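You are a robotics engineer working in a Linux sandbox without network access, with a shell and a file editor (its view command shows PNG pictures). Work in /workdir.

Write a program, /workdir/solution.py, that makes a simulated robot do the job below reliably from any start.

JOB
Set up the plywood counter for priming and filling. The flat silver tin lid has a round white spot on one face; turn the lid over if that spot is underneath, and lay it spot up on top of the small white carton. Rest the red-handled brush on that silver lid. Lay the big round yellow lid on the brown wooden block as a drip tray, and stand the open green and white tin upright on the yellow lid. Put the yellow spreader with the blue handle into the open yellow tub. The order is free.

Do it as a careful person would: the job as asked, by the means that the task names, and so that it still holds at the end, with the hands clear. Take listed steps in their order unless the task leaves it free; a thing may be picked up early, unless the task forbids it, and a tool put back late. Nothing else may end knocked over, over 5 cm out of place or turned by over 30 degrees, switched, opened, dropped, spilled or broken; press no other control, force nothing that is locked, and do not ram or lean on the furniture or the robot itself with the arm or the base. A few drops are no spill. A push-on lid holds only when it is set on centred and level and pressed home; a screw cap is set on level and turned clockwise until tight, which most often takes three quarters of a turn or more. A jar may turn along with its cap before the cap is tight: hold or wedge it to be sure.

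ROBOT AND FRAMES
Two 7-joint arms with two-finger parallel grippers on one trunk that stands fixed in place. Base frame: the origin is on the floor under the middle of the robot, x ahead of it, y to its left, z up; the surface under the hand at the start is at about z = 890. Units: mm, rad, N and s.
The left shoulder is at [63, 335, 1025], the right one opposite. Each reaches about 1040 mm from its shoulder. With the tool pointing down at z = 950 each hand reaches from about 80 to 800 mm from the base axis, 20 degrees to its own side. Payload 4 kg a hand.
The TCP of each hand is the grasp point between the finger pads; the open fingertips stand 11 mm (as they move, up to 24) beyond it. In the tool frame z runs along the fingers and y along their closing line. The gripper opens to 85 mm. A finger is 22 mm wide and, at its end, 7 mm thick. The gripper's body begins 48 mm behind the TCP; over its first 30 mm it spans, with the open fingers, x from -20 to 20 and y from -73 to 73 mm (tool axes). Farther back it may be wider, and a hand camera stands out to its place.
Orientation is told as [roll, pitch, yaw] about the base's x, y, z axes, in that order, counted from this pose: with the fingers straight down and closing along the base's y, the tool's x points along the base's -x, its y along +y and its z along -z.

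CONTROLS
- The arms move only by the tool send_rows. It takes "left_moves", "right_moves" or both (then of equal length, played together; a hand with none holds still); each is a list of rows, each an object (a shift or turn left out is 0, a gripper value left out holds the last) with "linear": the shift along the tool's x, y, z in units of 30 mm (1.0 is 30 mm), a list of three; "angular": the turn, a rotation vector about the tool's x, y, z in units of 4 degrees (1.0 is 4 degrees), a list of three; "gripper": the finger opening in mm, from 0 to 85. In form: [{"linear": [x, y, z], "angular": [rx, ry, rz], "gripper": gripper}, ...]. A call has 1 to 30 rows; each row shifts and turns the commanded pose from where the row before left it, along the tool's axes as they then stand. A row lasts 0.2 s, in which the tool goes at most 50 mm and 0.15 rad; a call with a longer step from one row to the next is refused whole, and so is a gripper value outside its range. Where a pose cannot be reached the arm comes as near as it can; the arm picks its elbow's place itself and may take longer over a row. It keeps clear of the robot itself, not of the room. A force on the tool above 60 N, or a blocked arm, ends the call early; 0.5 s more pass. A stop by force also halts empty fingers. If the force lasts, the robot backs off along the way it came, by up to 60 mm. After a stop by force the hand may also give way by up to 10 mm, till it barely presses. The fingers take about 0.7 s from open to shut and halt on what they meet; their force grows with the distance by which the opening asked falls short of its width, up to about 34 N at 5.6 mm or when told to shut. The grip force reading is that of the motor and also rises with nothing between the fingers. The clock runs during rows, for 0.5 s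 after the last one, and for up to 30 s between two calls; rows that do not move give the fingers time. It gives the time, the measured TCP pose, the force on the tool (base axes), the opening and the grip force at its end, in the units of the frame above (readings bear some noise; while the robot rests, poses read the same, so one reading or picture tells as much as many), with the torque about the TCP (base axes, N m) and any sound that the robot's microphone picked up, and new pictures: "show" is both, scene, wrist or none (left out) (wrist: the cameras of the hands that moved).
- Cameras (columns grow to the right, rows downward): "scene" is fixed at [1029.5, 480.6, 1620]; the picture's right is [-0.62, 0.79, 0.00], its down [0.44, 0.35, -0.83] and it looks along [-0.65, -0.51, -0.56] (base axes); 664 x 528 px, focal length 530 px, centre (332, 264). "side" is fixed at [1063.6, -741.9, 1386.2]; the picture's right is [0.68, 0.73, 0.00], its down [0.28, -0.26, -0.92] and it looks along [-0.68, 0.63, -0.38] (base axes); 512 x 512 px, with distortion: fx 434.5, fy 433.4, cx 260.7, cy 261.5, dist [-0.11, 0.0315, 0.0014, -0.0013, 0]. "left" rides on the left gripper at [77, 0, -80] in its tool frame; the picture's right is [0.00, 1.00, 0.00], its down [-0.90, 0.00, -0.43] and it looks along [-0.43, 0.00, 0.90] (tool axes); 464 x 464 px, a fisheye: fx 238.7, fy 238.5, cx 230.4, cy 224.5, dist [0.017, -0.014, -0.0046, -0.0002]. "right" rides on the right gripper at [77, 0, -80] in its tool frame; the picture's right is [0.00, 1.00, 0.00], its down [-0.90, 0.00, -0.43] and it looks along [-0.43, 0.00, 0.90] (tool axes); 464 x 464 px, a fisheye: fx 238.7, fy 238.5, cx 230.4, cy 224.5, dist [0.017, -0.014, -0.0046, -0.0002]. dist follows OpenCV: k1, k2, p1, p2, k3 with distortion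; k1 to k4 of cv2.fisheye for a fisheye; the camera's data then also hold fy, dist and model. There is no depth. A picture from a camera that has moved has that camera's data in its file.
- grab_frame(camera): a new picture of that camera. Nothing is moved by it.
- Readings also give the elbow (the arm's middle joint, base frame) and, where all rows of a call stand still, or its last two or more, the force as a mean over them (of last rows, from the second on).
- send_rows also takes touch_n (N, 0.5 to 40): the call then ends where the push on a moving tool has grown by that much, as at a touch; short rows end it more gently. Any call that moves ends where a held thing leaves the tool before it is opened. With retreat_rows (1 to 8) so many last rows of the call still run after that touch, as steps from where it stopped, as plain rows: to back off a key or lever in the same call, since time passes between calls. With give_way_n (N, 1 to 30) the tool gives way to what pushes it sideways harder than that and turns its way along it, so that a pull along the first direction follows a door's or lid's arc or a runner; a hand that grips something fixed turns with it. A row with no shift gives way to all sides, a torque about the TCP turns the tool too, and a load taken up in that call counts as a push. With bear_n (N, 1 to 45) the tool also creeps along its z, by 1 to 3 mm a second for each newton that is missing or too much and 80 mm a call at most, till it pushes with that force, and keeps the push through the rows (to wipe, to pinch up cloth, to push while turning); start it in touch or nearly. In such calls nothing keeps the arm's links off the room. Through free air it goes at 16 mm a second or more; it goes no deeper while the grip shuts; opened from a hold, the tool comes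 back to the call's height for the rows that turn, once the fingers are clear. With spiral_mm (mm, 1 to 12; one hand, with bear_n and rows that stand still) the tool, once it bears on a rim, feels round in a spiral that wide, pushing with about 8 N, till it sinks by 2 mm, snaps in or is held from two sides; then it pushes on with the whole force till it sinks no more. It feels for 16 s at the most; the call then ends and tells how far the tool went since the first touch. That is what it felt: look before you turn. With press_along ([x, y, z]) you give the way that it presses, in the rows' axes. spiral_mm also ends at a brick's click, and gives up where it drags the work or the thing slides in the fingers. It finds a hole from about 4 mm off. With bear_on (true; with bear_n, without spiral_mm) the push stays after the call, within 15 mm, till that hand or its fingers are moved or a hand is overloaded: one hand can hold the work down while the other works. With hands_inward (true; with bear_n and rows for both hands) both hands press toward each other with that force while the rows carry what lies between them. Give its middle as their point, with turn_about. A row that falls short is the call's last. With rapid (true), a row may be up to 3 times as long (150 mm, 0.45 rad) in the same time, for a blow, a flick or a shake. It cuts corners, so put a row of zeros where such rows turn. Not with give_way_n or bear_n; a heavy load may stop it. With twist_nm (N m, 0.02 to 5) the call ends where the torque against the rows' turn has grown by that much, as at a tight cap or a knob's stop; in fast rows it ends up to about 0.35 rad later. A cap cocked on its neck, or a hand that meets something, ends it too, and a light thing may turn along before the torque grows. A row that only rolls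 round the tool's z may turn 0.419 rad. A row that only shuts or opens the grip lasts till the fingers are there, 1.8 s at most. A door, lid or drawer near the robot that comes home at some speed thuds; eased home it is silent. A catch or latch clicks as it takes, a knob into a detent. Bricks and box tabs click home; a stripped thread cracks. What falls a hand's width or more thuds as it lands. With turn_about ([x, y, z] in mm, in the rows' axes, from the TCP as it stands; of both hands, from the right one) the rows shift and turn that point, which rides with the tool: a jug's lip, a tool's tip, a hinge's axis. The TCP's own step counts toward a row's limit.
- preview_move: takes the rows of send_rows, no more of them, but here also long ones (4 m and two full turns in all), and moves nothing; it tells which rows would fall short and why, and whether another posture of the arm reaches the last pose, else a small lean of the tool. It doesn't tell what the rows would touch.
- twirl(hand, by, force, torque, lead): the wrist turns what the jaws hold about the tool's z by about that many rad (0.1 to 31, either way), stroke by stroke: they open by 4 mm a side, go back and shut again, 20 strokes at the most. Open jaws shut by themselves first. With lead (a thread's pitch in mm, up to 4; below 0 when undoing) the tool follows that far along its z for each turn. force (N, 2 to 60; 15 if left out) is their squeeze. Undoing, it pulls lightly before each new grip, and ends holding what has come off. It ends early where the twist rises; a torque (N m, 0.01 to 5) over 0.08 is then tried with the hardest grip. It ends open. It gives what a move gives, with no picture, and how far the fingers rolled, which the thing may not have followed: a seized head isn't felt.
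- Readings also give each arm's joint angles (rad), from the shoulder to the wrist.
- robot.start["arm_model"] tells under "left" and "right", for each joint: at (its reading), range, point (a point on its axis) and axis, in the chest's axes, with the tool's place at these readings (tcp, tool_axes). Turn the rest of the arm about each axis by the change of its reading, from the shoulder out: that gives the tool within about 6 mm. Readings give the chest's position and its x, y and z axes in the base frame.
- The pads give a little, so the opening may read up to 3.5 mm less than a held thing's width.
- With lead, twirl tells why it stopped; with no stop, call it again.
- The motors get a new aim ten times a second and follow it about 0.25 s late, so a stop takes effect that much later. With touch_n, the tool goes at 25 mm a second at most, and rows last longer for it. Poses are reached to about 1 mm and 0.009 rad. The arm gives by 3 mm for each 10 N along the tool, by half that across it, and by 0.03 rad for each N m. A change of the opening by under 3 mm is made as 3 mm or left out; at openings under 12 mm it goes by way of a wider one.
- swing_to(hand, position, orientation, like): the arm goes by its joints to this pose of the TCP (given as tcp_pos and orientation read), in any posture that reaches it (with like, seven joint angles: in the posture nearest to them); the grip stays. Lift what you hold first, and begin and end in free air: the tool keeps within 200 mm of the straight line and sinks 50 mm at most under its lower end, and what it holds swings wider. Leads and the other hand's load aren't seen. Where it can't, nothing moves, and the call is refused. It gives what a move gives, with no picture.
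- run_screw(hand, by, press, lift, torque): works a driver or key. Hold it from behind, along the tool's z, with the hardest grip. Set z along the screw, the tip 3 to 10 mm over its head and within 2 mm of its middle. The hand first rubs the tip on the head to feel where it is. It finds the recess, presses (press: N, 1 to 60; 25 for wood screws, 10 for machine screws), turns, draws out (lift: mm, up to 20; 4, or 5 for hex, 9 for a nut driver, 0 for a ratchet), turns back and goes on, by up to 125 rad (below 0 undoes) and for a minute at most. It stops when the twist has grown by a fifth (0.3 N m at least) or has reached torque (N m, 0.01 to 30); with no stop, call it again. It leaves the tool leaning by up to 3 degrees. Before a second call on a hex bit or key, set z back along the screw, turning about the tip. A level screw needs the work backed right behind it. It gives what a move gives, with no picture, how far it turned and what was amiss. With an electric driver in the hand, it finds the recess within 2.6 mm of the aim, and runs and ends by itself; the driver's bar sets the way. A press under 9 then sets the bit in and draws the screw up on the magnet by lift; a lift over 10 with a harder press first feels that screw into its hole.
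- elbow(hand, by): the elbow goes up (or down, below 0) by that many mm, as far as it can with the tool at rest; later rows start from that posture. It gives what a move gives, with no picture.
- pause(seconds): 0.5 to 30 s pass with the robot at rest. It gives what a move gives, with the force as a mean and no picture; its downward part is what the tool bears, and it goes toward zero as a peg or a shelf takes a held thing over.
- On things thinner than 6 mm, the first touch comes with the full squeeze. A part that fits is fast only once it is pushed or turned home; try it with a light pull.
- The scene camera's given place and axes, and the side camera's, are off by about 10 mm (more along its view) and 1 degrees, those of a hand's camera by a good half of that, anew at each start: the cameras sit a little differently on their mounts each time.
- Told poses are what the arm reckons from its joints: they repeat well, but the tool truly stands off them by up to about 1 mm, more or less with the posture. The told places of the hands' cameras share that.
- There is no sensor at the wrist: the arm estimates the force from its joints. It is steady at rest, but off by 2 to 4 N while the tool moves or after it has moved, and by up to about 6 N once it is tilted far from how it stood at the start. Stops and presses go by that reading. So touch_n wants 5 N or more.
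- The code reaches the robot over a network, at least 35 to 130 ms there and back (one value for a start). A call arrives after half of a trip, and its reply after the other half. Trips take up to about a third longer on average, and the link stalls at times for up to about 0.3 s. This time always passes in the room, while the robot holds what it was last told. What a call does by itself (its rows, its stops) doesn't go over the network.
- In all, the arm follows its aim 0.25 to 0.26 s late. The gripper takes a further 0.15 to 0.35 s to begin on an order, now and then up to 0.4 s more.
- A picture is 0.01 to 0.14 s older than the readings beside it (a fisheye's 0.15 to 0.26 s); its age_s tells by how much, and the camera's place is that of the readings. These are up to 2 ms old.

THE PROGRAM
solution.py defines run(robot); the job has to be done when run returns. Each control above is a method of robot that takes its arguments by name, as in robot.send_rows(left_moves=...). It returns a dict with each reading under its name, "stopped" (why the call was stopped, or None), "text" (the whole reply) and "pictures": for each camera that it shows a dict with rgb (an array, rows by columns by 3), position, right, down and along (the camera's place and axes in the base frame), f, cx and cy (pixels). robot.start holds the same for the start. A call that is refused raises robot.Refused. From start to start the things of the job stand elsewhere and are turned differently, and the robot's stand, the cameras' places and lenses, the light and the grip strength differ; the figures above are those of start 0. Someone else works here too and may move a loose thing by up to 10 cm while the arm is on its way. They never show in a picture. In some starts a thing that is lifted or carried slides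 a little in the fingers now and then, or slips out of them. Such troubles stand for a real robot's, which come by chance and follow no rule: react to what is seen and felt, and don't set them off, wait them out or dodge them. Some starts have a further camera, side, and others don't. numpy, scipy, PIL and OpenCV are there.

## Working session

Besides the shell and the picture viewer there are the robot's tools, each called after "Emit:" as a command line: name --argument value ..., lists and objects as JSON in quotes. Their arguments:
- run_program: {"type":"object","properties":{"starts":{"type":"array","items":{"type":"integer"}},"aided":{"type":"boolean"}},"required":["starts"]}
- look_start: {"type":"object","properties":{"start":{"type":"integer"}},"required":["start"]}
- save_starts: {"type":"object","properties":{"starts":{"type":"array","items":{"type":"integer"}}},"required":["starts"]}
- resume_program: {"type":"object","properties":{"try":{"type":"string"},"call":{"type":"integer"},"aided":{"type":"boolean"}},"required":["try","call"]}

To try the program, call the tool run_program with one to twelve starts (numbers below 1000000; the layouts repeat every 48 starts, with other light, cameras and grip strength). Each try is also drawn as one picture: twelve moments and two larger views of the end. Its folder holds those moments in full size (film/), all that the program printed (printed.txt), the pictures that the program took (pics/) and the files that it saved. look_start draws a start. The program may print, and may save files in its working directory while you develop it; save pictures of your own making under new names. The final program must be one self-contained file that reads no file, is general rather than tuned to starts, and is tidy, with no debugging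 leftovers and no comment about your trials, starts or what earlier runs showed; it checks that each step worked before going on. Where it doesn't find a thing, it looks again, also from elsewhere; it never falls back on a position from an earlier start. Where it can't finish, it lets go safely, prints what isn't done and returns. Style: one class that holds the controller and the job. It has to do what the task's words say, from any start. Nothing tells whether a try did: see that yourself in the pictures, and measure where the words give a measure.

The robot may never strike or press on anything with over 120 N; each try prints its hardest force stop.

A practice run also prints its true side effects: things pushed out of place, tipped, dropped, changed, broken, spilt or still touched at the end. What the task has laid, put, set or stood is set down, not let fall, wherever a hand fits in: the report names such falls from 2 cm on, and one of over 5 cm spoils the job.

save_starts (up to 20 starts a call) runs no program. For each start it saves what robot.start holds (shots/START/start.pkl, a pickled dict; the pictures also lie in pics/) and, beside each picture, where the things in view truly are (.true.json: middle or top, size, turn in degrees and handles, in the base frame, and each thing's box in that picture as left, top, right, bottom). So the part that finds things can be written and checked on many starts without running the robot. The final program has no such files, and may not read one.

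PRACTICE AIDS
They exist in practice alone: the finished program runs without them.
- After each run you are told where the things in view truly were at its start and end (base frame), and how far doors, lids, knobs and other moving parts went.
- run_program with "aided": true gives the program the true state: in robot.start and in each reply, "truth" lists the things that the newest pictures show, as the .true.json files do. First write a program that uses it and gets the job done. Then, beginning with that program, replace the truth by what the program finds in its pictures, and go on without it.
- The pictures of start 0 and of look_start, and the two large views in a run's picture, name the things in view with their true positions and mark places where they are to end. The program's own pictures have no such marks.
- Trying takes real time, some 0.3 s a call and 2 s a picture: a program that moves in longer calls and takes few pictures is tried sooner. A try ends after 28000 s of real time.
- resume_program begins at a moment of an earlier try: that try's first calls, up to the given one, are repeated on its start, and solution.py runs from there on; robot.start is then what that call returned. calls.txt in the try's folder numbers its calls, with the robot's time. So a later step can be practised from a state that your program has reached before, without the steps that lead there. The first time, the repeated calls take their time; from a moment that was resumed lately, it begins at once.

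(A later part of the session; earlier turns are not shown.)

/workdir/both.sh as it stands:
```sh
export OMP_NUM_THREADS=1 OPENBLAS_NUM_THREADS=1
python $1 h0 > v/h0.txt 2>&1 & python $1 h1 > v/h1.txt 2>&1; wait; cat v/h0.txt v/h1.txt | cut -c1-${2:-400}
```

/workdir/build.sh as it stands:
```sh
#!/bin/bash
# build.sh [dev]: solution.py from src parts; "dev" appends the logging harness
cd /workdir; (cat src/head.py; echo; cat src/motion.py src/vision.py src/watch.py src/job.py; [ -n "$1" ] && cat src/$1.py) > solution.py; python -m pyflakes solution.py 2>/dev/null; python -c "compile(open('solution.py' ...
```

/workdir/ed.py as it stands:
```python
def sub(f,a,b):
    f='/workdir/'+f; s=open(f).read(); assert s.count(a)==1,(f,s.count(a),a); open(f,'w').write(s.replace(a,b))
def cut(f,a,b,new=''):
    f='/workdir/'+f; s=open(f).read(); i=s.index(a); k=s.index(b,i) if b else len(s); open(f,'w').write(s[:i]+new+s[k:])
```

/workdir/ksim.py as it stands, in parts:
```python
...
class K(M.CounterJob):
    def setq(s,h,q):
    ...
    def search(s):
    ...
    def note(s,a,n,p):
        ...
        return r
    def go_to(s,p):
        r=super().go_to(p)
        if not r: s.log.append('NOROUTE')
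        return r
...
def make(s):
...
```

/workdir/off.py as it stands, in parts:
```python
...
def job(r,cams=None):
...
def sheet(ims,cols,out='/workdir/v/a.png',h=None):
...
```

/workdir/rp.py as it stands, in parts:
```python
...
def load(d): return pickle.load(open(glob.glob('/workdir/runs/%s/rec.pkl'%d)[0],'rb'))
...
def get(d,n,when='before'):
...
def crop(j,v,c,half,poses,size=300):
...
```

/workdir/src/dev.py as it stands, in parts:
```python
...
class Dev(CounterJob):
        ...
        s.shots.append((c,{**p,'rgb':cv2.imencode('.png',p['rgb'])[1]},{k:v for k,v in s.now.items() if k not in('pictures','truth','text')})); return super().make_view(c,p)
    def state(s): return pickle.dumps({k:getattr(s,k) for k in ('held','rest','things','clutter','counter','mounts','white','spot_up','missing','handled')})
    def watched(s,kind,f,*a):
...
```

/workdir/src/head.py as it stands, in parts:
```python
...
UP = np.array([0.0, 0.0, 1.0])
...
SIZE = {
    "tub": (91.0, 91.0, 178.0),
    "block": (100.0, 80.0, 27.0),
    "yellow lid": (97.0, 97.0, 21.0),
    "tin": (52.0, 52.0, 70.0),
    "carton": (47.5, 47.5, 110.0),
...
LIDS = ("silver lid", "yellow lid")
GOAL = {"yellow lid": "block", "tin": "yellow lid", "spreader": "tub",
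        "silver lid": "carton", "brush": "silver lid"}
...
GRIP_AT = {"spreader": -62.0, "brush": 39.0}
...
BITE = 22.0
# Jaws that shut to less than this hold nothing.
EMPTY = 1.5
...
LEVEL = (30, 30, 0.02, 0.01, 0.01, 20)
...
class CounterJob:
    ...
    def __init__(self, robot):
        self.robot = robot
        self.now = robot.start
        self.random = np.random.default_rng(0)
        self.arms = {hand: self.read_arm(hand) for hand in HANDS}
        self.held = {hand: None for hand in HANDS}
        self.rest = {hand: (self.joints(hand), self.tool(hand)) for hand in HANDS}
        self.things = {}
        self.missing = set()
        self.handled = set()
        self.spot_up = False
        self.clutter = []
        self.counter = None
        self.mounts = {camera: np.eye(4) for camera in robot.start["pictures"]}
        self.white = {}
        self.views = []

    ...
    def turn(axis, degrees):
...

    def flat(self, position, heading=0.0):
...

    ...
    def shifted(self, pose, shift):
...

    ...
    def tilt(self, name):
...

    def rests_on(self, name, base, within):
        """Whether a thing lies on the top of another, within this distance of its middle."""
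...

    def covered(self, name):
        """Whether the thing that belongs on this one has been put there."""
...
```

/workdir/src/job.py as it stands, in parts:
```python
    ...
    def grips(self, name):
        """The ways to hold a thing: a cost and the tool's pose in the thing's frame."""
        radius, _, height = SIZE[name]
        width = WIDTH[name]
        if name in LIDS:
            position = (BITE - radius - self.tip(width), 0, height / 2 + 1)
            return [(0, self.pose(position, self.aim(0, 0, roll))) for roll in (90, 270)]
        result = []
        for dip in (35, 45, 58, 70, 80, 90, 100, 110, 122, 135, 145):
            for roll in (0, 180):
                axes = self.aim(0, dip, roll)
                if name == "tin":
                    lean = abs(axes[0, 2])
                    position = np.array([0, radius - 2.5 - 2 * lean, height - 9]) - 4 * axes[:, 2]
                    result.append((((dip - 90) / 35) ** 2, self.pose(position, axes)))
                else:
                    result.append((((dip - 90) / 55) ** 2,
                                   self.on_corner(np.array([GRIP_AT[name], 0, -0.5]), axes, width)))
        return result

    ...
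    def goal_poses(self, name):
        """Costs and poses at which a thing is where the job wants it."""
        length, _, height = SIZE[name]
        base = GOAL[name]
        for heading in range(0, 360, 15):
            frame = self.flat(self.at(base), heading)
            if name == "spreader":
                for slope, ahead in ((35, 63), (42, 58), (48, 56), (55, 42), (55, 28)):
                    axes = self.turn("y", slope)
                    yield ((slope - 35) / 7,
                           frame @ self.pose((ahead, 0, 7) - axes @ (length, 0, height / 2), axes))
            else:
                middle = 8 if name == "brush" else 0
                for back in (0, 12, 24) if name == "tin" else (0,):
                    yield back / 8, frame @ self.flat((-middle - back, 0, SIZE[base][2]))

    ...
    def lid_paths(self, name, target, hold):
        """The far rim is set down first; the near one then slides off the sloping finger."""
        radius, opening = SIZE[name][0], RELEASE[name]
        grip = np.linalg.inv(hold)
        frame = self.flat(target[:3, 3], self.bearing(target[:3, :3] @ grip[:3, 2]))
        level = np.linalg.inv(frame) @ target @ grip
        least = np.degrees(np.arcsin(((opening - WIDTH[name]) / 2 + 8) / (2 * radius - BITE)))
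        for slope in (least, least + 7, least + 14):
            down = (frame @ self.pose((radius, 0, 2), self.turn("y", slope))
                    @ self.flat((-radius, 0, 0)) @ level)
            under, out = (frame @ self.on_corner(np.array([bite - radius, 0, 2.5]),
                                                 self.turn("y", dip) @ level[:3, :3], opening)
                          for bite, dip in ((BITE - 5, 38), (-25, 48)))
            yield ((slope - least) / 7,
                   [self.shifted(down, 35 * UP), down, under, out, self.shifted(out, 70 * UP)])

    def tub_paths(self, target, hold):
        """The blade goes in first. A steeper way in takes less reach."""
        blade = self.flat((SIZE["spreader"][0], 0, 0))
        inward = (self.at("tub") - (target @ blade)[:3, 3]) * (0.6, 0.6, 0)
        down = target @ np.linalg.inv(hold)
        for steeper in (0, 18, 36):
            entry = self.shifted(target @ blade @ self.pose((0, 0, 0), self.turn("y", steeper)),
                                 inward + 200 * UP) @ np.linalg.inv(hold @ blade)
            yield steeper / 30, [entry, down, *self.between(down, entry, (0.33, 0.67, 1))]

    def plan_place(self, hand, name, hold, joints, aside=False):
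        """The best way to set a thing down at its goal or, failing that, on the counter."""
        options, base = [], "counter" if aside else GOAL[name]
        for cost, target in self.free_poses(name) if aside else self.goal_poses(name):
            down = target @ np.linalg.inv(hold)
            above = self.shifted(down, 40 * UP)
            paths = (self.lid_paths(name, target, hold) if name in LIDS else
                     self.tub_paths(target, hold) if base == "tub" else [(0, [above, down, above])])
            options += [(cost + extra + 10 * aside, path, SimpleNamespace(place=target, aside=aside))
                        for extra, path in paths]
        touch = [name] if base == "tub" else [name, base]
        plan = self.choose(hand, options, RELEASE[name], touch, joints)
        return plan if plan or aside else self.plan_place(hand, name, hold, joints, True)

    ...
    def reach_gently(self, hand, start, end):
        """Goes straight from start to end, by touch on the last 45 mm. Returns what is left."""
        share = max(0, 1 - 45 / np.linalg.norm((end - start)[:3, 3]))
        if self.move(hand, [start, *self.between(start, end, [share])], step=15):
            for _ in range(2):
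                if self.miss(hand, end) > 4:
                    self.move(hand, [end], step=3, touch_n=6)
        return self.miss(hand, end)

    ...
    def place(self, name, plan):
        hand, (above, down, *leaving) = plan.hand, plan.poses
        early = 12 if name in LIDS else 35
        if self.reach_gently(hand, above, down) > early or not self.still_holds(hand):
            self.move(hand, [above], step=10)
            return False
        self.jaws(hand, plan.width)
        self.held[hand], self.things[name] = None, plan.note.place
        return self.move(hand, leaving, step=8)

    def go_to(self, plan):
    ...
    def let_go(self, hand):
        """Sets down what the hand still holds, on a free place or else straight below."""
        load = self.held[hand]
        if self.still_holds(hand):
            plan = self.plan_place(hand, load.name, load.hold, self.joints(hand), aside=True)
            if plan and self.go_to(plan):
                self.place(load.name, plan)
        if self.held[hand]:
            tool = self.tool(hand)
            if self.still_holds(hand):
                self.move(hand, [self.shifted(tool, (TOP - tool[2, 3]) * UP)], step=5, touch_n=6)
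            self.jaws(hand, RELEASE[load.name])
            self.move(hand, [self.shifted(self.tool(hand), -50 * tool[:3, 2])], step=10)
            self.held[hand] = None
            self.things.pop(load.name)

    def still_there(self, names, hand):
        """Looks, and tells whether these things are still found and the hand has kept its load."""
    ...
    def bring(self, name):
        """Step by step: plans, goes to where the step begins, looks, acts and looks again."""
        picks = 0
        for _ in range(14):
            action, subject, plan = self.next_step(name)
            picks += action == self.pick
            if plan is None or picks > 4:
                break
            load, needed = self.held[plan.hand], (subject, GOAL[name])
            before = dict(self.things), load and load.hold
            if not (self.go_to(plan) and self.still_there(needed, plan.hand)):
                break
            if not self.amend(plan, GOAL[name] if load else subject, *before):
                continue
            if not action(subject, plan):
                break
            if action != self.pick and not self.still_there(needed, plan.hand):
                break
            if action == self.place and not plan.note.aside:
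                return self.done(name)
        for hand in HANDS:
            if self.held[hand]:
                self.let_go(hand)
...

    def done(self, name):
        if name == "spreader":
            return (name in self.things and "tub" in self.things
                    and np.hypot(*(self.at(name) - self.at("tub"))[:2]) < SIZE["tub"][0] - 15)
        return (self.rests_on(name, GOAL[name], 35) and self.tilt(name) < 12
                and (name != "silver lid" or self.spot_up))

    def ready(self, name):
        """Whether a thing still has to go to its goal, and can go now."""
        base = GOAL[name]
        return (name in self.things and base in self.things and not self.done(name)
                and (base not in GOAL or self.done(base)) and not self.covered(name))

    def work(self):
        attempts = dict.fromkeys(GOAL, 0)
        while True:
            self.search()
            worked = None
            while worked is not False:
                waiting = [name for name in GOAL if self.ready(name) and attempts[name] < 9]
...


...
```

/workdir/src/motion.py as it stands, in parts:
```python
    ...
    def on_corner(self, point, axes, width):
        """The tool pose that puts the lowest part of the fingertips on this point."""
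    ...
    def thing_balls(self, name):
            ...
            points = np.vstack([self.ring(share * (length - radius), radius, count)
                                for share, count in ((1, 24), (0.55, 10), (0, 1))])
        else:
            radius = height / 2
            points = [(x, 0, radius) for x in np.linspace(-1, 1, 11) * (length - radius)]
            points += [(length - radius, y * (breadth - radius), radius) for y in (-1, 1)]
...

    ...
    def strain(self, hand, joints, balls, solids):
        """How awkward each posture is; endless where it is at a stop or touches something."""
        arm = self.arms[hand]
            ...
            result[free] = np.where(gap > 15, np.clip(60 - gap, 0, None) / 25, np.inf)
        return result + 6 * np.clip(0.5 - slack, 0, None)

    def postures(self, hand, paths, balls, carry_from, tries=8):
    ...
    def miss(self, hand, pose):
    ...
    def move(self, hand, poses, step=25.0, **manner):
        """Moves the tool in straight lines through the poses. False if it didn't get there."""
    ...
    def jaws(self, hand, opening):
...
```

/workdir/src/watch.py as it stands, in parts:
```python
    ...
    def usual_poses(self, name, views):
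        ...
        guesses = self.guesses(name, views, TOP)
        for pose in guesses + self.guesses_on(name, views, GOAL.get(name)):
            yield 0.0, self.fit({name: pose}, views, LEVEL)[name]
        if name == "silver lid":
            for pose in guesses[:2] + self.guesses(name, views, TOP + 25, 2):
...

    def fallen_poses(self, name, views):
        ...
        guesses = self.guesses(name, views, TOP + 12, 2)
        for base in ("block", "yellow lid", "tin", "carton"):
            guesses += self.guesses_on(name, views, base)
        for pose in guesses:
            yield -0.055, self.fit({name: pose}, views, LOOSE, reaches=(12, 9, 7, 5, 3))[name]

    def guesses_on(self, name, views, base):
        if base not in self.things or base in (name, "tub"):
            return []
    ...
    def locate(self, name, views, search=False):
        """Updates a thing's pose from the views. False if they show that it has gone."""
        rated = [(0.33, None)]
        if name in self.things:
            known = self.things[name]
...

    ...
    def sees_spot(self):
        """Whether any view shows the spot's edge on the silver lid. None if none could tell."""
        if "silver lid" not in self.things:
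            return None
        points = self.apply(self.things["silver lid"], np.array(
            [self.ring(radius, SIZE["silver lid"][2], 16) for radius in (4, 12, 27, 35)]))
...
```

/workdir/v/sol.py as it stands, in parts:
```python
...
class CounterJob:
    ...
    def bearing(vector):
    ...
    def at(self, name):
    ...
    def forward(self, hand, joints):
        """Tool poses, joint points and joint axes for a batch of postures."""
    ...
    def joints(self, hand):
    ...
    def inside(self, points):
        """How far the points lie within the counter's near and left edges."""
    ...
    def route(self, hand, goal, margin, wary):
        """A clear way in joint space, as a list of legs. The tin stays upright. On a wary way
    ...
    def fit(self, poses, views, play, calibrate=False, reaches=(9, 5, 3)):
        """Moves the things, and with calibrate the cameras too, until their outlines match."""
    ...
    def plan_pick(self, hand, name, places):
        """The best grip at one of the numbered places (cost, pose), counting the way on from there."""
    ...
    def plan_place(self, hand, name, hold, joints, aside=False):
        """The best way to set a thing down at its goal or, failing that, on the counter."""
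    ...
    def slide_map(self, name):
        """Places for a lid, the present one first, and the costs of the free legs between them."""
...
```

View /workdir/v/a.png

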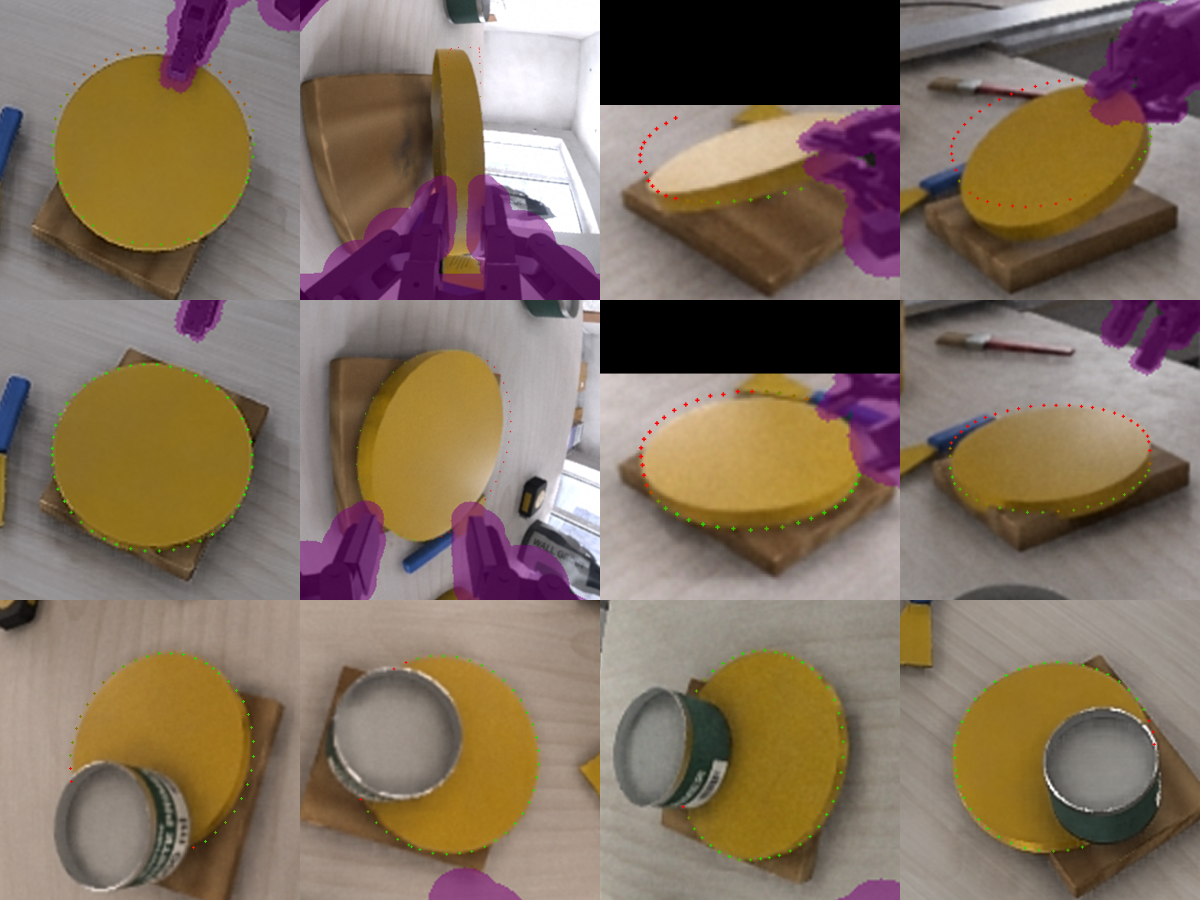

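```bash
cd /workdir && cat runs/015_start1/printed.txt | cut -c1-330; python rp.py 4 130 022_start149:27:carton 022_start149:382:tin > /dev/null; cp v/a.png v/b.png; python - <<'E'
from rp import *
ims=[]
for d,n in (('022_start149',27),('022_start149',382),('022_start160',279)):
    j,V,r=get(d,n,'after'); c=j.at('silver lid')
    ims+=[crop(j,V[k],c,130,{'silver lid':j.things['silver lid']}) for k in (1,2,6,8)]
sheet(ims,4)
E
```

```text
58 9 w 7.2 f 23.3 | 12 7.2 ([811.0, 248.0, 938.0], 1)  | 25 3.2 ([808.0, 247.0, 925.0], 0)  | 45 3.6 ([808.0, 253.0, 934.0], 10)  | 45 3.6 ([809.0, 254.0, 935.0], 12)  end ([807.0, 247.0, 925.0], 0, 175.0)
58 9 w 6.8 f 23.4 | 12 6.8 ([808.0, 246.0, 937.0], 1)  | 25 6.8 ([808.0, 247.0, 950.0], 1)  | 45 6.8 ([809.0, 246.0, 968.0], 0)  | 45 6.8 ([809.0, 246.0, 969.0], 1)  end ([808.0, 247.0, 925.0], 0, 173.0)
58 9 w 7.2 f 23.3 | 12 7.2 ([810.0, 247.0, 937.0], 0)  | 25 7.2 ([810.0, 246.0, 951.0], 1)  | 45 7.2 ([810.0, 246.0, 971.0], 1)  | 45 7.2 ([809.0, 247.0, 970.0], 0)  end ([811.0, 247.0, 925.0], 0, 176.0)
58 9 w 6.8 f 23.2 | 12 6.8 ([813.0, 245.0, 937.0], 1)  | 25 6.8 ([814.0, 246.0, 950.0], 1)  | 45 6.8 ([814.0, 246.0, 969.0], 1)  | 45 6.8 ([814.0, 245.0, 969.0], 1)  end ([814.0, 245.0, 925.0], 0, 179.0)
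58 19 w 8.4 f 23.4 | 12 9.6 ([814.0, 243.0, 925.0], 0)  | 25 6.4 ([816.0, 243.0, 935.0], 1)  | 45 6.4 ([818.0, 244.0, 957.0], 1)  | 45 6.4 ([818.0, 243.0, 956.0], 1)  end ([818.0, 244.0, 925.0], 0, 176.0)
58 19 w 8.0 f 23.6 | 12 6.8 ([819.0, 243.0, 926.0], 1)  | 25 6.8 ([819.0, 244.0, 934.0], 1)  | 45 6.8 ([819.0, 243.0, 962.0], 1)  | 45 6.8 ([820.0, 243.0, 959.0], 1)  end ([819.0, 243.0, 925.0], 0, 172.0)
58 19 w 8.0 f 23.8 | 12 8.0 ([817.0, 242.0, 934.0], 1)  | 25 6.4 ([826.0, 242.0, 925.0], 0)  | 45 5.6 ([822.0, 238.0, 931.0], 7)  | 45 6.0 ([824.0, 237.0, 932.0], 8)  end ([825.0, 242.0, 925.0], 0, 167.0)
58 19 w 8.4 f 24.1 | 12 8.4 ([822.0, 241.0, 934.0], 1)  | 25 8.4 ([822.0, 243.0, 952.0], 1)  | 45 8.4 ([822.0, 241.0, 970.0], 1)  | 45 8.4 ([823.0, 242.0, 970.0], 1)  end ([823.0, 241.0, 925.0], 0, 169.0)
```

View /workdir/v/a.png

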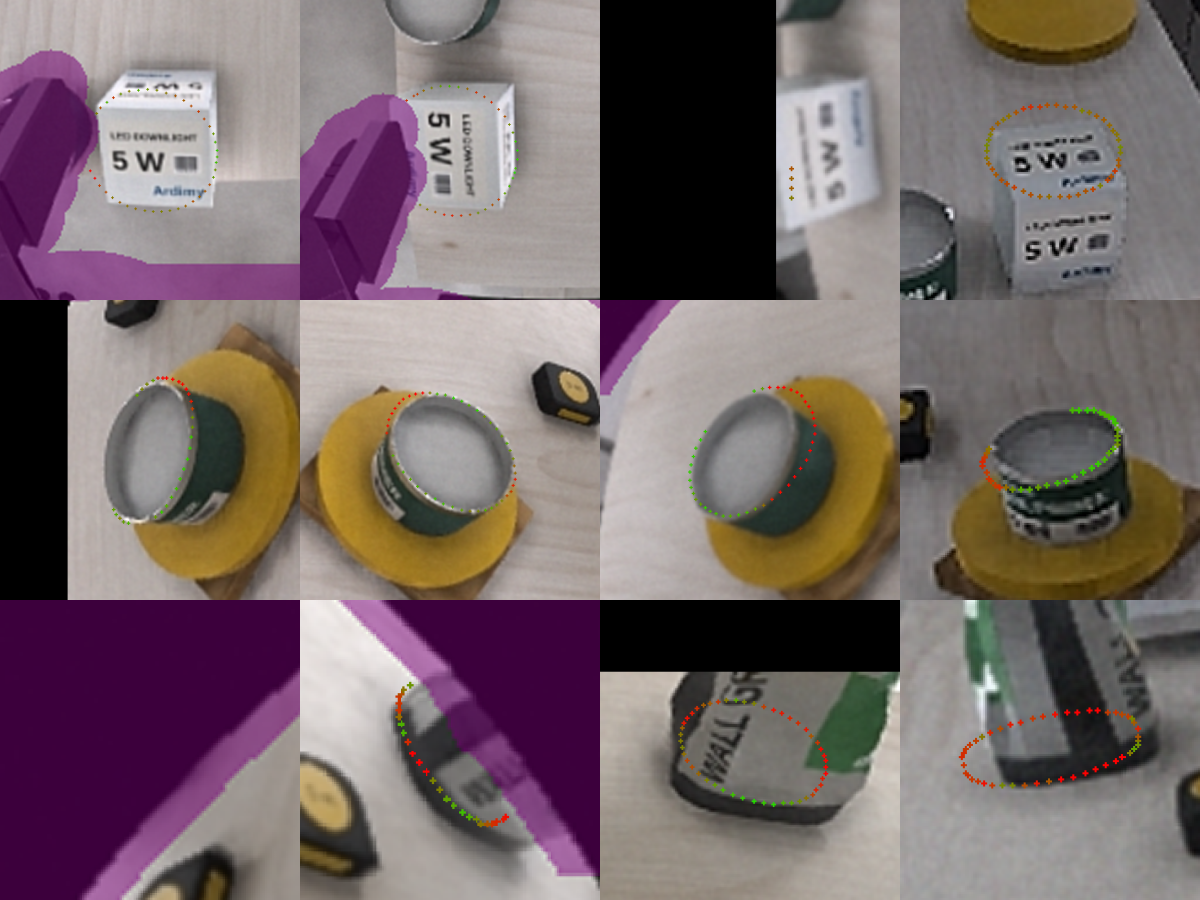

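```bash
cd /workdir && cat > /tmp/s.py <<'E'
import glob,re,collections
S=collections.defaultdict(list)
for d in sorted(glob.glob('runs/01[4678]_*')+glob.glob('runs/022_*')):
    carry=None; out=[]
    for l in open(d+'/log.txt'):
        if re.match(r'\d+ survey',l):
            for n,x,y,z,sc,seen,e in re.findall(r'(\w{3})\((-?\d+),(-?\d+),(\d+)\)([\d.]+)/(\d+) e(-?\d+)',l):
                if 0<=int(e)<30 and int(seen)>=12: S[n,int(z)>912].append((round(float(sc)*(int(seen)+1)/(int(seen)+8),2),d[-3:]))
        m=re.match(r'\d+ ACT (\w) (\w+)',l)
        if m:
            if carry: out.append('%s %d/%d'%(carry[0],max(carry[1]+[0])-890,len(carry[1])))
            carry=(m[2][:3],[]) if m[1]=='G' else None
        m=re.match(r'\d+ \d+ \w swing \[\] \[[-\d.]+, [-\d.]+, ([\d.]+)\].* w ([\d.]+)',l)
        if m and carry and 2<float(m[2])<40: carry[1].append(float(m[1]))
    print(d[5:],' | '.join(out))
for k in sorted(S): print(k,len(S[k]),sorted(S[k])[:6])
E
python /tmp/s.py
```

```text
014_start1 yel 223/9 | tin -890/0 | spr 366/10 | sil 210/8 | bru 78/2 | tin -890/0 | bru 212/6 | tin -890/0 | tin 167/3
014_start2 yel 154/6 | tin 168/5 | spr 180/8 | spr 338/4 | sil 218/9 | bru -890/0 | bru 303/5
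014_start3 yel 139/10 | tin 168/4 | spr 350/7 | sil 212/5 | bru 328/7
014_start7 yel 132/1 | tin 172/8 | tin 167/2 | spr 345/11 | sil 255/10 | bru 226/7
016_start15 yel 258/7 | tin -890/0 | spr 120/2 | sil 211/12 | bru -890/0 | tin 165/9 | spr 333/9 | bru 201/6
016_start24 yel 278/10 | tin 168/10 | spr 82/1 | spr 350/5 | sil 193/8 | bru -890/0 | bru 325/6 | bru -890/0 | bru -890/0 | bru 201/3
016_start4 yel 342/4 | tin 167/6 | spr 344/9 | sil 214/7 | bru 201/8
016_start9 yel 228/10 | tin 167/5 | spr 102/8 | spr 348/6 | sil 218/7 | bru 201/9
017_start13 yel 187/8 | tin 151/5 | spr 96/7 | spr 358/8 | sil 239/10 | bru 189/7
017_start17 yel 123/10 | tin 153/4 | spr 299/2 | sil 185/8 | bru 190/5 | spr 354/6
017_start27 spr 331/7 | yel 254/25 | tin 157/3 | sil 221/8 | bru 191/8
017_start34 yel 239/20 | tin 225/26 | spr 69/5 | spr 383/9 | spr 350/5 | sil 232/14 | bru 253/7
017_start39 yel 136/8 | tin 164/3 | spr 339/9 | sil 375/14 | bru 250/8
017_start8 yel 144/6 | tin 179/10 | spr -890/0 | sil 217/8 | bru 202/9 | spr -890/0 | spr 333/6
018_start155 yel 137/6 | tin 159/7 | spr 241/9 | spr 336/8 | sil 253/8 | bru 186/6
018_start156 yel 126/8 | tin 152/2 | spr 341/6 | sil 200/5 | bru 182/6 | spr 337/5
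018_start158 yel 161/8 | tin 151/5 | spr -890/0 | sil 195/11 | bru 202/5 | spr 370/9
018_start163 yel 126/7 | tin 152/3 | spr 366/6 | sil 229/7 | bru 184/6
018_start166 yel 125/7 | tin 152/5 | spr 65/1 | spr 336/5 | sil 267/11 | bru 183/7
018_start171 yel 273/11 | tin 152/5 | spr 365/7 | sil 244/7 | bru 260/9
018_start173 yel 181/7 | tin 159/8 | spr 350/9 | sil 224/13 | bru 196/5
018_start174 yel 133/6 | tin 154/4 | spr 356/8 | sil 201/6 | bru 204/4
018_start175 yel 185/7 | tin 152/6 | spr 65/4 | sil 265/9 | bru -890/0 | spr 376/4 | bru 192/6
022_start149 yel 164/6 | tin 151/1 | spr 71/6 | spr 386/7
022_start160 yel 141/9 | tin 183/7 | spr 328/7
022_start176 yel 127/8 | tin 158/7 | spr 386/6 | sil 235/11 | bru 184/4
022_start177 yel 124/9 | tin 152/4 | spr 67/2 | spr 371/6 | sil 235/11 | bru 184/7
022_start180 yel 154/6 | tin 215/7 | spr 116/8 | spr 351/10 | sil 255/12 | bru 182/5
022_start181 yel 141/2 | tin 152/7 | spr 351/8 | sil 184/6 | bru 181/7
022_start187 yel 919/16 | tin 154/5 | spr 350/8 | sil 208/7 | bru 204/6
022_start188 yel 152/6 | tin 255/22 | spr 65/1 | spr 349/2 | sil 211/8 | bru 267/8
022_start189 yel 122/4 | tin 130/1 | spr 339/8 | sil 211/11 | bru 227/10 | tin 152/1 | bru 195/5
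022_start190 yel 150/5 | tin 156/7 | spr 324/5 | sil 232/7 | bru 182/5
022_start191 yel 193/6 | tin 155/2 | spr 343/9 | sil 210/6 | bru 186/4
('blo', False) 116 [(0.55, '171'), (0.58, 't34'), (0.59, '180'), (0.6, 't15'), (0.6, 't27'), (0.61, '166')]
('bru', False) 82 [(0.56, '158'), (0.56, '160'), (0.56, '163'), (0.56, '189'), (0.57, '160'), (0.57, '187')]
('bru', True) 34 [(0.6, 't17'), (0.6, 't27'), (0.61, 't15'), (0.62, '155'), (0.62, '173'), (0.62, '174')]
('car', False) 116 [(0.44, '171'), (0.44, '177'), (0.44, 't27'), (0.45, 't13'), (0.46, '180'), (0.46, '187')]
('sil', False) 47 [(0.47, '155'), (0.47, '174'), (0.47, '188'), (0.48, '166'), (0.48, 't24'), (0.49, '176')]
('sil', True) 47 [(0.4, 'rt1'), (0.41, 'rt1'), (0.41, 'rt8'), (0.42, 'rt8'), (0.43, 't34'), (0.44, '171')]
('spr', False) 50 [(0.53, '163'), (0.56, '187'), (0.57, '149'), (0.58, '155'), (0.58, '180'), (0.58, 'rt1')]
('tin', False) 51 [(0.47, 't34'), (0.56, '155'), (0.57, '188'), (0.58, '173'), (0.58, 'rt1'), (0.58, 'rt1')]
('tin', True) 65 [(0.5, '155'), (0.52, '171'), (0.53, '189'), (0.53, 't34'), (0.55, 't24'), (0.55, 't24')]
('tub', False) 116 [(0.49, '191'), (0.51, '191'), (0.52, '163'), (0.52, '166'), (0.53, '189'), (0.53, 'rt4')]
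('yel', False) 44 [(0.72, '160'), (0.72, '187'), (0.73, '160'), (0.73, 't17'), (0.73, 't27'), (0.73, 't27')]
('yel', True) 72 [(0.53, '191'), (0.55, '188'), (0.56, 't24'), (0.57, 'rt8'), (0.57, 't24'), (0.57, 't24')]
```

```bash
cd /workdir && cat > /tmp/p.py <<'E'
from ed import *
J,W,M,H='src/job.py','src/watch.py','src/motion.py','src/head.py'
# release: steep, else flat
cut(J,'''            under, out = (frame @ self.on_corner''','''    def tub_paths''','''            for toll, dips in ((0, (38, 48)), (2.5, (max(28, slope + 10),) * 2)):
                under, out = (frame @ self.on_corner(np.array([bite - radius, 0, 2.5]),
                                                     self.turn("y", dip) @ level[:3, :3], opening)
                              for bite, dip in zip((BITE - 5, -25), dips))
                yield (toll + (slope - least) / 7, [self.shifted(down, (15 + 0.37 * radius) * UP),
                                                    down, under, out, self.shifted(out, 70 * UP)])

''')
# the yellow lid may sag
sub(M,'''                                for share, count in ((1, 24), (0.55, 10), (0, 1))])
''','''                                for share, count in ((1, 24), (0.55, 10), (0, 1))])
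            if name == "yellow lid":
                points = np.vstack([points, points[:24] - SAG * (points[:24, :1] + length) * UP])
''')
sub(H,'''# Jaws that shut''','''# The slope by which the yellow lid may droop from the jaws.
SAG = 0.2
# Jaws that shut''')
# tin grip
sub(J,'''                    position = np.array([0, radius - 2.5 - 2 * lean, height - 9]) - 4 * axes[:, 2]
                    result.append((((dip - 90) / 35) ** 2, self.pose(position, axes)))
''','''                    wall = np.array([0, radius - 2.5 - 2 * lean, height - max(9, 19 - 20 * lean)])
                    result.append((((dip - 90) / 35) ** 2, self.pose(wall - 4 * axes[:, 2], axes)))
''')
sub(J,'''            for _ in range(2):
                if self.miss(hand, end) > 4:
                    self.move(hand, [end], step=3, touch_n=6)
''','''            for push in (6, 8, 8):
                if self.miss(hand, end) > 4:
                    self.move(hand, [end], step=3, touch_n=push)
''')
# done / ready / fallen
cut(J,'''    def done(self, name):''','''    def work(self):''','''    def done(self, name):
        """Whether a thing is in its place. One that has only fallen there is set down anew."""
        if name not in GOAL:
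            return True
        if name == "spreader":
            return (name in self.things and "tub" in self.things
                    and np.hypot(*(self.at(name) - self.at("tub"))[:2]) < SIZE["tub"][0] - 15)
        return (self.rests_on(name, GOAL[name], 50 if name == "yellow lid" else 35)
                and self.tilt(name) < 12 and (name in LIDS or name not in self.fallen)
                and (name != "silver lid" or self.spot_up))

    def ready(self, name):
        """Whether a thing is to be moved now: to its goal, or off a base that is out of place."""
        base = GOAL[name]
        if name not in self.things or base not in self.things or self.covered(name):
            return False
        return not self.done(name) if self.done(base) else self.covered(base)

''')
sub(J,'''            if action == self.place and not plan.note.aside:''','''            if action == self.place and not (plan.note.aside and self.ready(name)):''')
sub(J,'''        options, base = [], "counter" if aside else GOAL[name]
''','''        aside = aside or not self.done(GOAL[name])
        options, base = [], "counter" if aside else GOAL[name]
''')
sub(J,'''        self.held[hand], self.things[name] = None, plan.note.place
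''','''        self.held[hand], self.things[name] = None, plan.note.place
        self.fallen.discard(name)
''')
sub(J,'''            self.things.pop(load.name)
''','''            self.things.pop(load.name)
            self.fallen.add(load.name)
''')
sub(H,'''        self.handled = set()
''','''        self.handled = set()
        self.fallen = set()
''')
sub(J,'''        for heading in range(0, 360, 15):
            frame = self.flat(self.at(base), heading)
''','''        centre = self.at(base).copy()
        if name == "tin":
            centre[:2] += 0.4 * (self.at("block") - centre)[:2]
        for heading in range(0, 360, 15):
            frame = self.flat(centre, heading)
''')
# false silver lids
sub(W,'''        for pose in guesses + self.guesses_on(name, views, GOAL.get(name)):
            yield 0.0, self.fit({name: pose}, views, LEVEL)[name]
''','''        for pose in guesses:
            yield 0.0, self.fit({name: pose}, views, LEVEL)[name]
        for pose in self.guesses_on(name, views, GOAL.get(name)):
            yield 0.0 if name in self.handled else -0.1, self.fit({name: pose}, views, LEVEL)[name]
''')
sub(W,'''        for base in ("block", "yellow lid", "tin", "carton"):
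''','''        for base in ("block", "yellow lid", "carton") + (("tin",) if name in GRIP_AT else ()):
''')
sub(W,'''        rated = [(0.33, None)]
''','''        rated = [(0.33 if name in self.things else 0.38, None)]
''')
sub(W,'''        if "silver lid" not in self.things:
            return None
''','''        if "silver lid" not in self.things or self.covered("silver lid"):
            return None
''')
sub('src/dev.py',"'missing','handled')","'missing','handled','fallen')")
E
PYTHONPATH=. python /tmp/p.py; ./build.sh dev; export OMP_NUM_THREADS=1; (python ksim.py 82 91 > v/k0.txt 2>&1 & python ksim.py 0 4 > v/k1.txt 2>&1; wait); cat v/k0.txt v/k1.txt; grep -E "^(6[89]|[78][0-9]|9[0-4]) " runs/022_start187/log.txt | cut -c1-150 | sed -E 's/ F .* q / /' | head -22
```

```text
1547 solution.py
34 | sye-r0.4/90 Gye-r6.8/19 Pye-r8.1/14 Gti-l4.8/34 Pti-l3.2/35 Gsp-r11.3/58 Psp-r12.3/58ASIDE Gsp-r0.3/79 Psp-r3.4/44 ssi-r1.7/62 ssi-r1.3/74 Gsi-l1.7/19 Psi-l2.6/13 Gbr-r1.1/45 Pbr-r2.9/45 | n143 l24 43s
43 | sye-r0.6/90 Gye-l5.3/0 Pye-l5.2/14 Gti-l0.9/70 Pti-l2.6/70 Gsp-r1.9/79 Psp-r4.2/44 ssi-l1.5/74 Gsi-l1.5/19 Psi-l3.7/13 Gbr-l1.3/58 Pbr-l2.4/58 | n140 l19 63s
 0 | sye-l0.6/90 Gye-r4.1/0 Pye-r4.2/14 Gti-l0.5/89 Pti-l1.8/90 Gsp-r2.0/79 Psp-r4.4/44 ssi-r2.2/90 ssi-r2.3/62 Gsi-l1.2/19 Psi-l3.0/20 Gbr-l1.3/58 Pbr-l3.1/58 | n143 l21 50s
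 4 | ssi-r1.3/90 sye-l0.5/90 Gye-r5.0/19 Pye-r3.3/14 Gti-l1.5/69 Pti-l0.4/70 Gsp-r1.1/90 Psp-r3.4/55 ssi-l2.6/74 Gsi-l1.4/19 Psi-l3.4/13 Gbr-r0.8/79 Pbr-r3.6/79 | n143 l21 34s
68 look tub(476,-346,890)0.55/129 e2 blo(728,54,889)0.73/111 e1 yel(230,80,889)0.54/115 e3 tin(596,251,889)0.55/132 e1 car(497,73,890)0.56/88 e2 sil(5
68 ACT G yellow lid left 5.39165775466027 -3.508354649267438e-15
69 139 l send_ [] [93.6, 105.2, 901.4] [2.65, 1.11, 0.09, 2.21, 0.72, 1.38, 1.51]   
70 142 l send_ ['touch_n'] [133.3, 98.0, 901.3] [2.58, 1.14, 0.13, 2.3, 0.82, 1.29, 1.44]   
71 144 l send_ [] [133.7, 97.9, 901.5] [2.58, 1.14, 0.13, 2.3, 0.82, 1.29, 1.44]   
72 145 l send_ [] [133.4, 98.3, 902.1] [2.59, 1.14, 0.14, 2.3, 0.82, 1.28, 1.45]   
73 146 l send_ [] [133.4, 97.7, 930.7] [2.58, 1.03, 0.13, 2.33, 0.82, 1.33, 1.49]   
74 162 l swing [] [41.0, 67.3, 980.3] [2.84, 0.78, 0.04, 2.38, 0.91, 1.45, 1.46] dq 0.09  
75 164 l swing [] [17.9, 123.5, 1039.1] [2.83, 0.43, 0.13, 2.12, 0.6, 1.67, 1.66] dq 0.10  
76 165 l swing [] [-19.2, 94.2, 1085.8] [2.82, 0.18, 0.23, 1.9, 0.56, 1.7, 1.73] dq 0.10  
77 167 l swing [] [-64.6, 212.2, 1129.5] [2.82, -0.29, -0.32, 1.96, 0.43, 1.69, 1.39] dq 0.08  
78 169 l swing [] [-99.7, 287.5, 1209.1] [2.84, -0.65, -0.34, 1.83, 0.25, 1.54, 1.02] dq 0.06  
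79 174 l swing [] [-64.5, 309.6, 1491.8] [1.81, -0.83, 0.41, 1.47, -0.98, 1.68, 1.18] dq 0.99  
80 176 l swing [] [102.7, 368.2, 1650.7] [1.91, -0.87, 0.81, 1.25, -1.31, 1.59, 0.63] dq 1.16  
81 178 l swing [] [124.8, 362.9, 1673.6] [2.22, -1.03, 0.44, 1.19, -0.74, 1.17, 0.32] dq 0.58  
82 180 l swing [] [247.4, 384.7, 1783.4] [2.15, -0.97, 0.36, 0.93, -0.3, 0.86, -0.21] dq 0.02  
83 183 l swing [] [74.1, 172.1, 1809.5] [1.5, -0.54, 0.15, 0.84, -0.33, 0.88, -0.2] dq 0.02  
84 185 l swing [] [209.6, -48.1, 1729.2] [1.0, -0.18, -0.0, 0.77, -0.32, 0.91, -0.21] dq 0.03  
85 187 l swing [] [506.4, -103.5, 1544.4] [0.44, 0.22, -0.22, 0.71, -0.38, 0.98, -0.16] dq 0.04  
86 189 l swing [] [712.9, 23.9, 1389.7] [0.04, 0.51, -0.39, 0.66, -0.39, 1.04, -0.13] dq 0.03  
87 191 l swing [] [803.6, 249.0, 1162.6] [-0.5, 0.99, -0.84, 0.68, -0.41, 1.19, 0.02] dq 0.00  
88 193 l swing [] [754.2, 191.1, 1170.0] [-0.52, 1.16, -1.06, 0.73, -0.52, 1.3, 0.16] dq 0.02  
```

View /workdir/runs/022_start187/film.png

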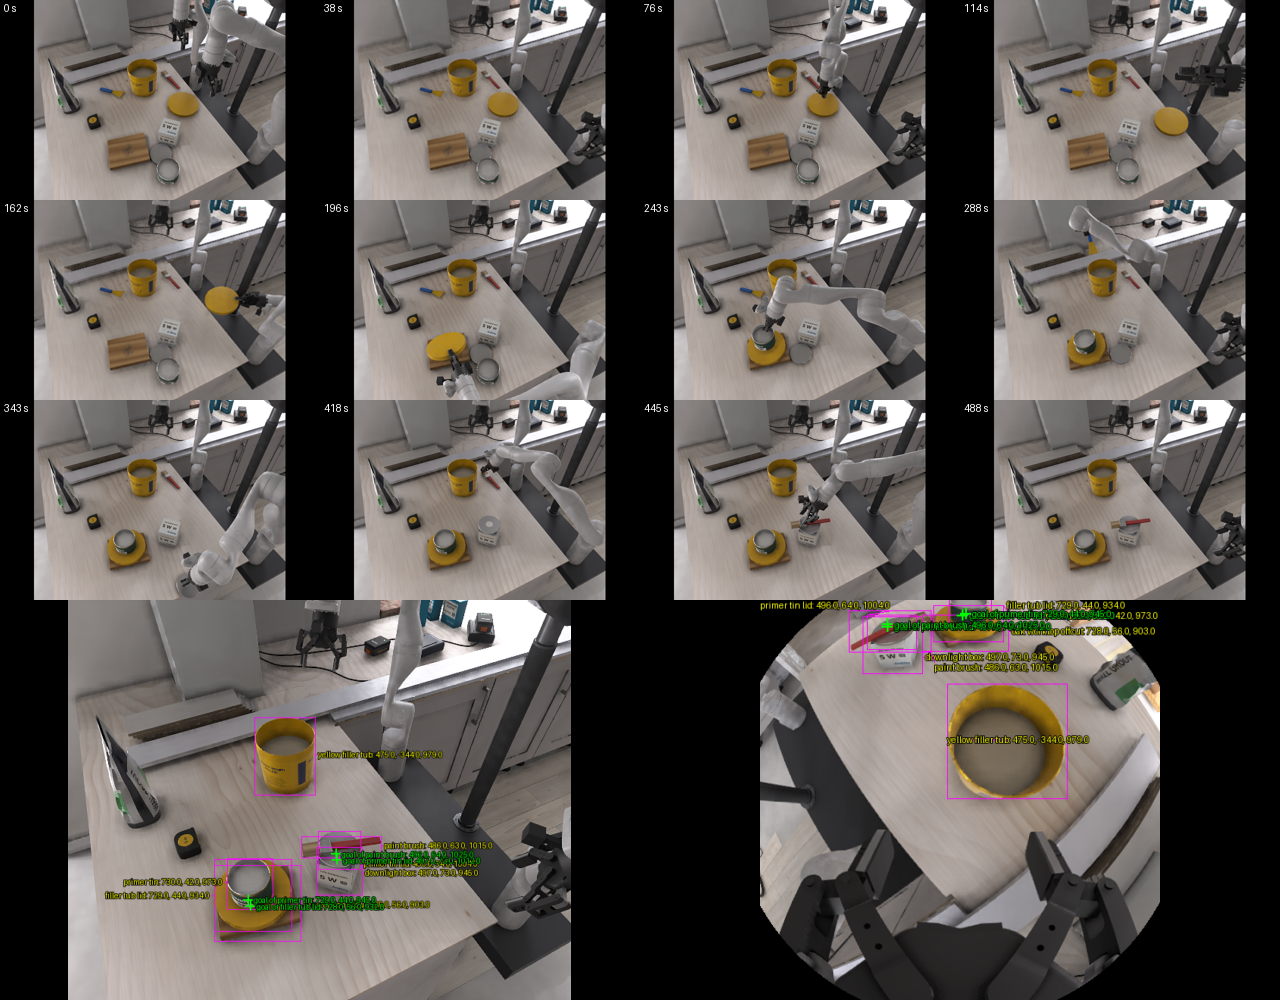

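```bash
cd /workdir && cat > k4.py <<'E'
from ksim import *
def trial(s,hand,dip):
    k=make(s); k.search(); name='yellow lid'
    orig=k.scoop_paths
    def sp(n,pose,grip):
        for c,p in orig(n,pose,grip):
            if abs(np.degrees(np.arcsin(-p[1][2,2]))-dip)<1: yield c,p
    k.scoop_paths=sp
    nodes,costs=k.slide_map(name); totals=M.dijkstra(costs,indices=0)
    at_edge=np.flatnonzero(np.isfinite(totals)&(k.inside(nodes)<0.65*97))
    places={n:(totals[n]+2*(n>0),k.flat(nodes[n])) for n in at_edge}
    p=k.plan_pick(hand,name,places)
    if not p: return 'none'
    k.things[name]=k.flat(nodes[p.note.place]); k.setq(hand,p.joints); k.act='pick'; k.name=name; k.jaws(hand,0); k.move(hand,p.poses)
    k.held[hand]=SimpleNamespace(name=name,hold=p.hold)
    e=k.plan_place(hand,name,p.hold,k.joints(hand))
    if not e: return 'noplace'
    out='cost %.1f at %s hd %d q %s place %.1f d %.1f'%(p.cost,nodes[p.note.place][:2].round(),k.bearing(p.poses[1][:3,2]),p.joints.round(1),e.cost,np.linalg.norm(e.joints-k.joints(hand)))
    for i,a in enumerate(((35,True),(14,True),(14,False))):
        legs=k.route(hand,e.joints,*a)
        if legs: q=np.vstack(legs); return out+' pass %d len %.1f top %d'%(i,np.linalg.norm(np.diff(q,axis=0),axis=1).sum(),k.forward(hand,q)[0][:,2,3].max())
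    return out+' noroute'
for s in map(int,sys.argv[1:]):
    for hand in M.HANDS:
        for dip in (0,20,32,45): print(s%48,hand,dip,trial(s,hand,dip),flush=True)
E
export OMP_NUM_THREADS=1; (timeout 570 python k4.py 91 > v/k0.txt 2>&1 & timeout 570 python k4.py 0 4 > v/k1.txt 2>&1; wait); cat v/k0.txt v/k1.txt
```

```text
43 left 0 cost 5.3 at [300. 327.] hd -80 q [ 1.2 -1.6  2.   1.8  0.1  1.5  0.4] place 3.5 d 1.7 pass 0 len 3.9 top 1118
43 left 20 cost 6.3 at [300. 327.] hd -100 q [ 1.6 -1.2  2.1  1.6  0.1  1.6  0.6] place 3.5 d 1.5 pass 1 len 1.9 top 1127
43 left 32 cost 6.7 at [300. 327.] hd -90 q [ 1.4 -1.2  1.8  1.9  0.2  1.4  0.3] place 3.4 d 1.6 pass 1 len 1.8 top 1139
43 left 45 cost 8.9 at [300. 327.] hd -120 q [ 1.9 -1.   1.9  1.7  0.3  1.6  0.5] place 3.4 d 1.6 pass 0 len 3.6 top 1111
43 right 0 cost 9.2 at [ 228. -127.] hd 0 q [2.6 1.1 0.2 2.1 0.6 1.4 1.6] place 6.2 d 4.5 pass 1 len 7.5 top 1151
43 right 20 cost 10.3 at [ 228. -127.] hd 0 q [2.6 0.7 0.2 2.3 0.6 1.2 1.8] place 6.2 d 2.5 pass 0 len 4.6 top 1120
43 right 32 cost 11.4 at [228. -57.] hd 10 q [-0.  -0.8 -1.9  2.3  0.3  0.7  2.7] place 6.6 d 4.9 pass 1 len 5.1 top 1127
43 right 45 cost 12.4 at [228. -57.] hd -40 q [ 1.3  0.8 -0.7  1.6  0.7  1.7  1.8] place 6.0 d 3.1 pass 1 len 3.4 top 1117
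0 left 0 cost 8.2 at [228.  84.] hd -10 q [2.7 1.1 0.2 2.2 0.7 1.3 1.6] place 4.3 d 2.3 pass 1 len 4.6 top 1184
0 left 20 none
0 left 32 none
0 left 45 cost 9.2 at [ 227. -196.] hd 0 q [ 1.4  0.9 -0.8  1.4  1.2  1.7  2.3] place 2.9 d 0.8 pass 0 len 0.8 top 1066
0 right 0 cost 7.1 at [227. -91.] hd 10 q [2.7 1.1 0.2 2.2 0.7 1.3 1.6] place 4.2 d 2.3 pass 1 len 4.5 top 1150
0 right 20 cost 8.5 at [ 227. -126.] hd 0 q [-0.3 -0.8 -2.5  2.3  0.5  1.1  2.1] place 4.5 d 2.7 pass 0 len 2.9 top 1088
0 right 32 cost 10.2 at [ 227. -126.] hd 0 q [-0.  -0.8 -1.9  2.3  0.2  0.9  2.6] place 4.2 d 2.3 pass 0 len 2.7 top 1116
0 right 45 cost 9.5 at [227. -56.] hd -40 q [ 1.3  0.8 -0.7  1.6  0.7  1.7  1.8] place 3.1 d 1.1 pass 0 len 1.1 top 1066
4 left 0 none
4 left 20 cost 11.0 at [ 276. -251.] hd -10 q [ 1.6  1.1 -0.7  1.5  1.6  1.9  2.2] place 4.5 d 3.8 pass 0 len 5.4 top 1140
4 left 32 cost 10.3 at [ 276. -251.] hd -10 q [ 1.5  1.  -0.8  1.5  1.5  1.7  2.3] place 4.4 d 3.8 pass 0 len 4.6 top 1124
4 left 45 cost 9.2 at [ 277. -146.] hd 0 q [ 1.4  0.8 -0.7  1.6  1.1  1.5 -0.9] place 2.3 d 1.1 pass 0 len 1.1 top 1066
4 right 0 cost 8.7 at [ 277. -181.] hd -10 q [2.6 1.1 0.3 2.2 0.5 1.3 1.7] place 3.7 d 2.6 pass 1 len 5.5 top 1166
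4 right 20 cost 8.8 at [ 277. -111.] hd -40 q [ 1.5  0.9 -0.4  1.7  0.8  1.9  1.7] place 3.4 d 2.2 pass 0 len 2.3 top 1058
4 right 32 cost 9.2 at [ 277. -111.] hd -40 q [ 1.3  0.8 -0.7  1.7  0.8  1.8  1.7] place 3.4 d 2.3 pass 0 len 2.3 top 1080
4 right 45 cost 9.1 at [ 277. -111.] hd -40 q [ 1.1  0.7 -0.8  1.8  0.8  1.7  1.8] place 3.5 d 2.4 pass 0 len 2.4 top 1084
```

```bash
cd /workdir && cat > /tmp/p.py <<'E'
from ed import *
sub('src/motion.py','''        """How awkward each posture is; endless where it is at a stop or touches something."""''','''        """How awkward each posture is, by joints near their stops, an arm turned backwards and
        tight gaps; endless where it is at a stop or touches something."""''')
sub('src/motion.py','''        return result + 6 * np.clip(0.5 - slack, 0, None)
''','''        return (result + 6 * np.clip(0.5 - slack, 0, None)
                + 3 * np.clip(np.abs(joints[:, 0]) - 2, 0, None))
''')
sub('ksim.py','''    def go_to(s,p):''','''    def route(s,h,g,m,w):
        r=super().route(h,g,m,w)
        if r:
            q=np.vstack(r); L=np.linalg.norm(np.diff(q,axis=0),axis=1).sum(); top=s.forward(h,q)[0][:,2,3].max()
            if not w or (s.held[h] and L>4.5) or L>7: s.log.append('<%s%s len%.0f top%d>'%('LAX' if not w else '', 'load' if s.held[h] else '',L,top))
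        return r
    def go_to(s,p):''')
E
PYTHONPATH=. python /tmp/p.py; ./build.sh dev; nohup sh both.sh ksim.py 330 > v/all.txt 2>&1 &
```

```text
1549 solution.py
```

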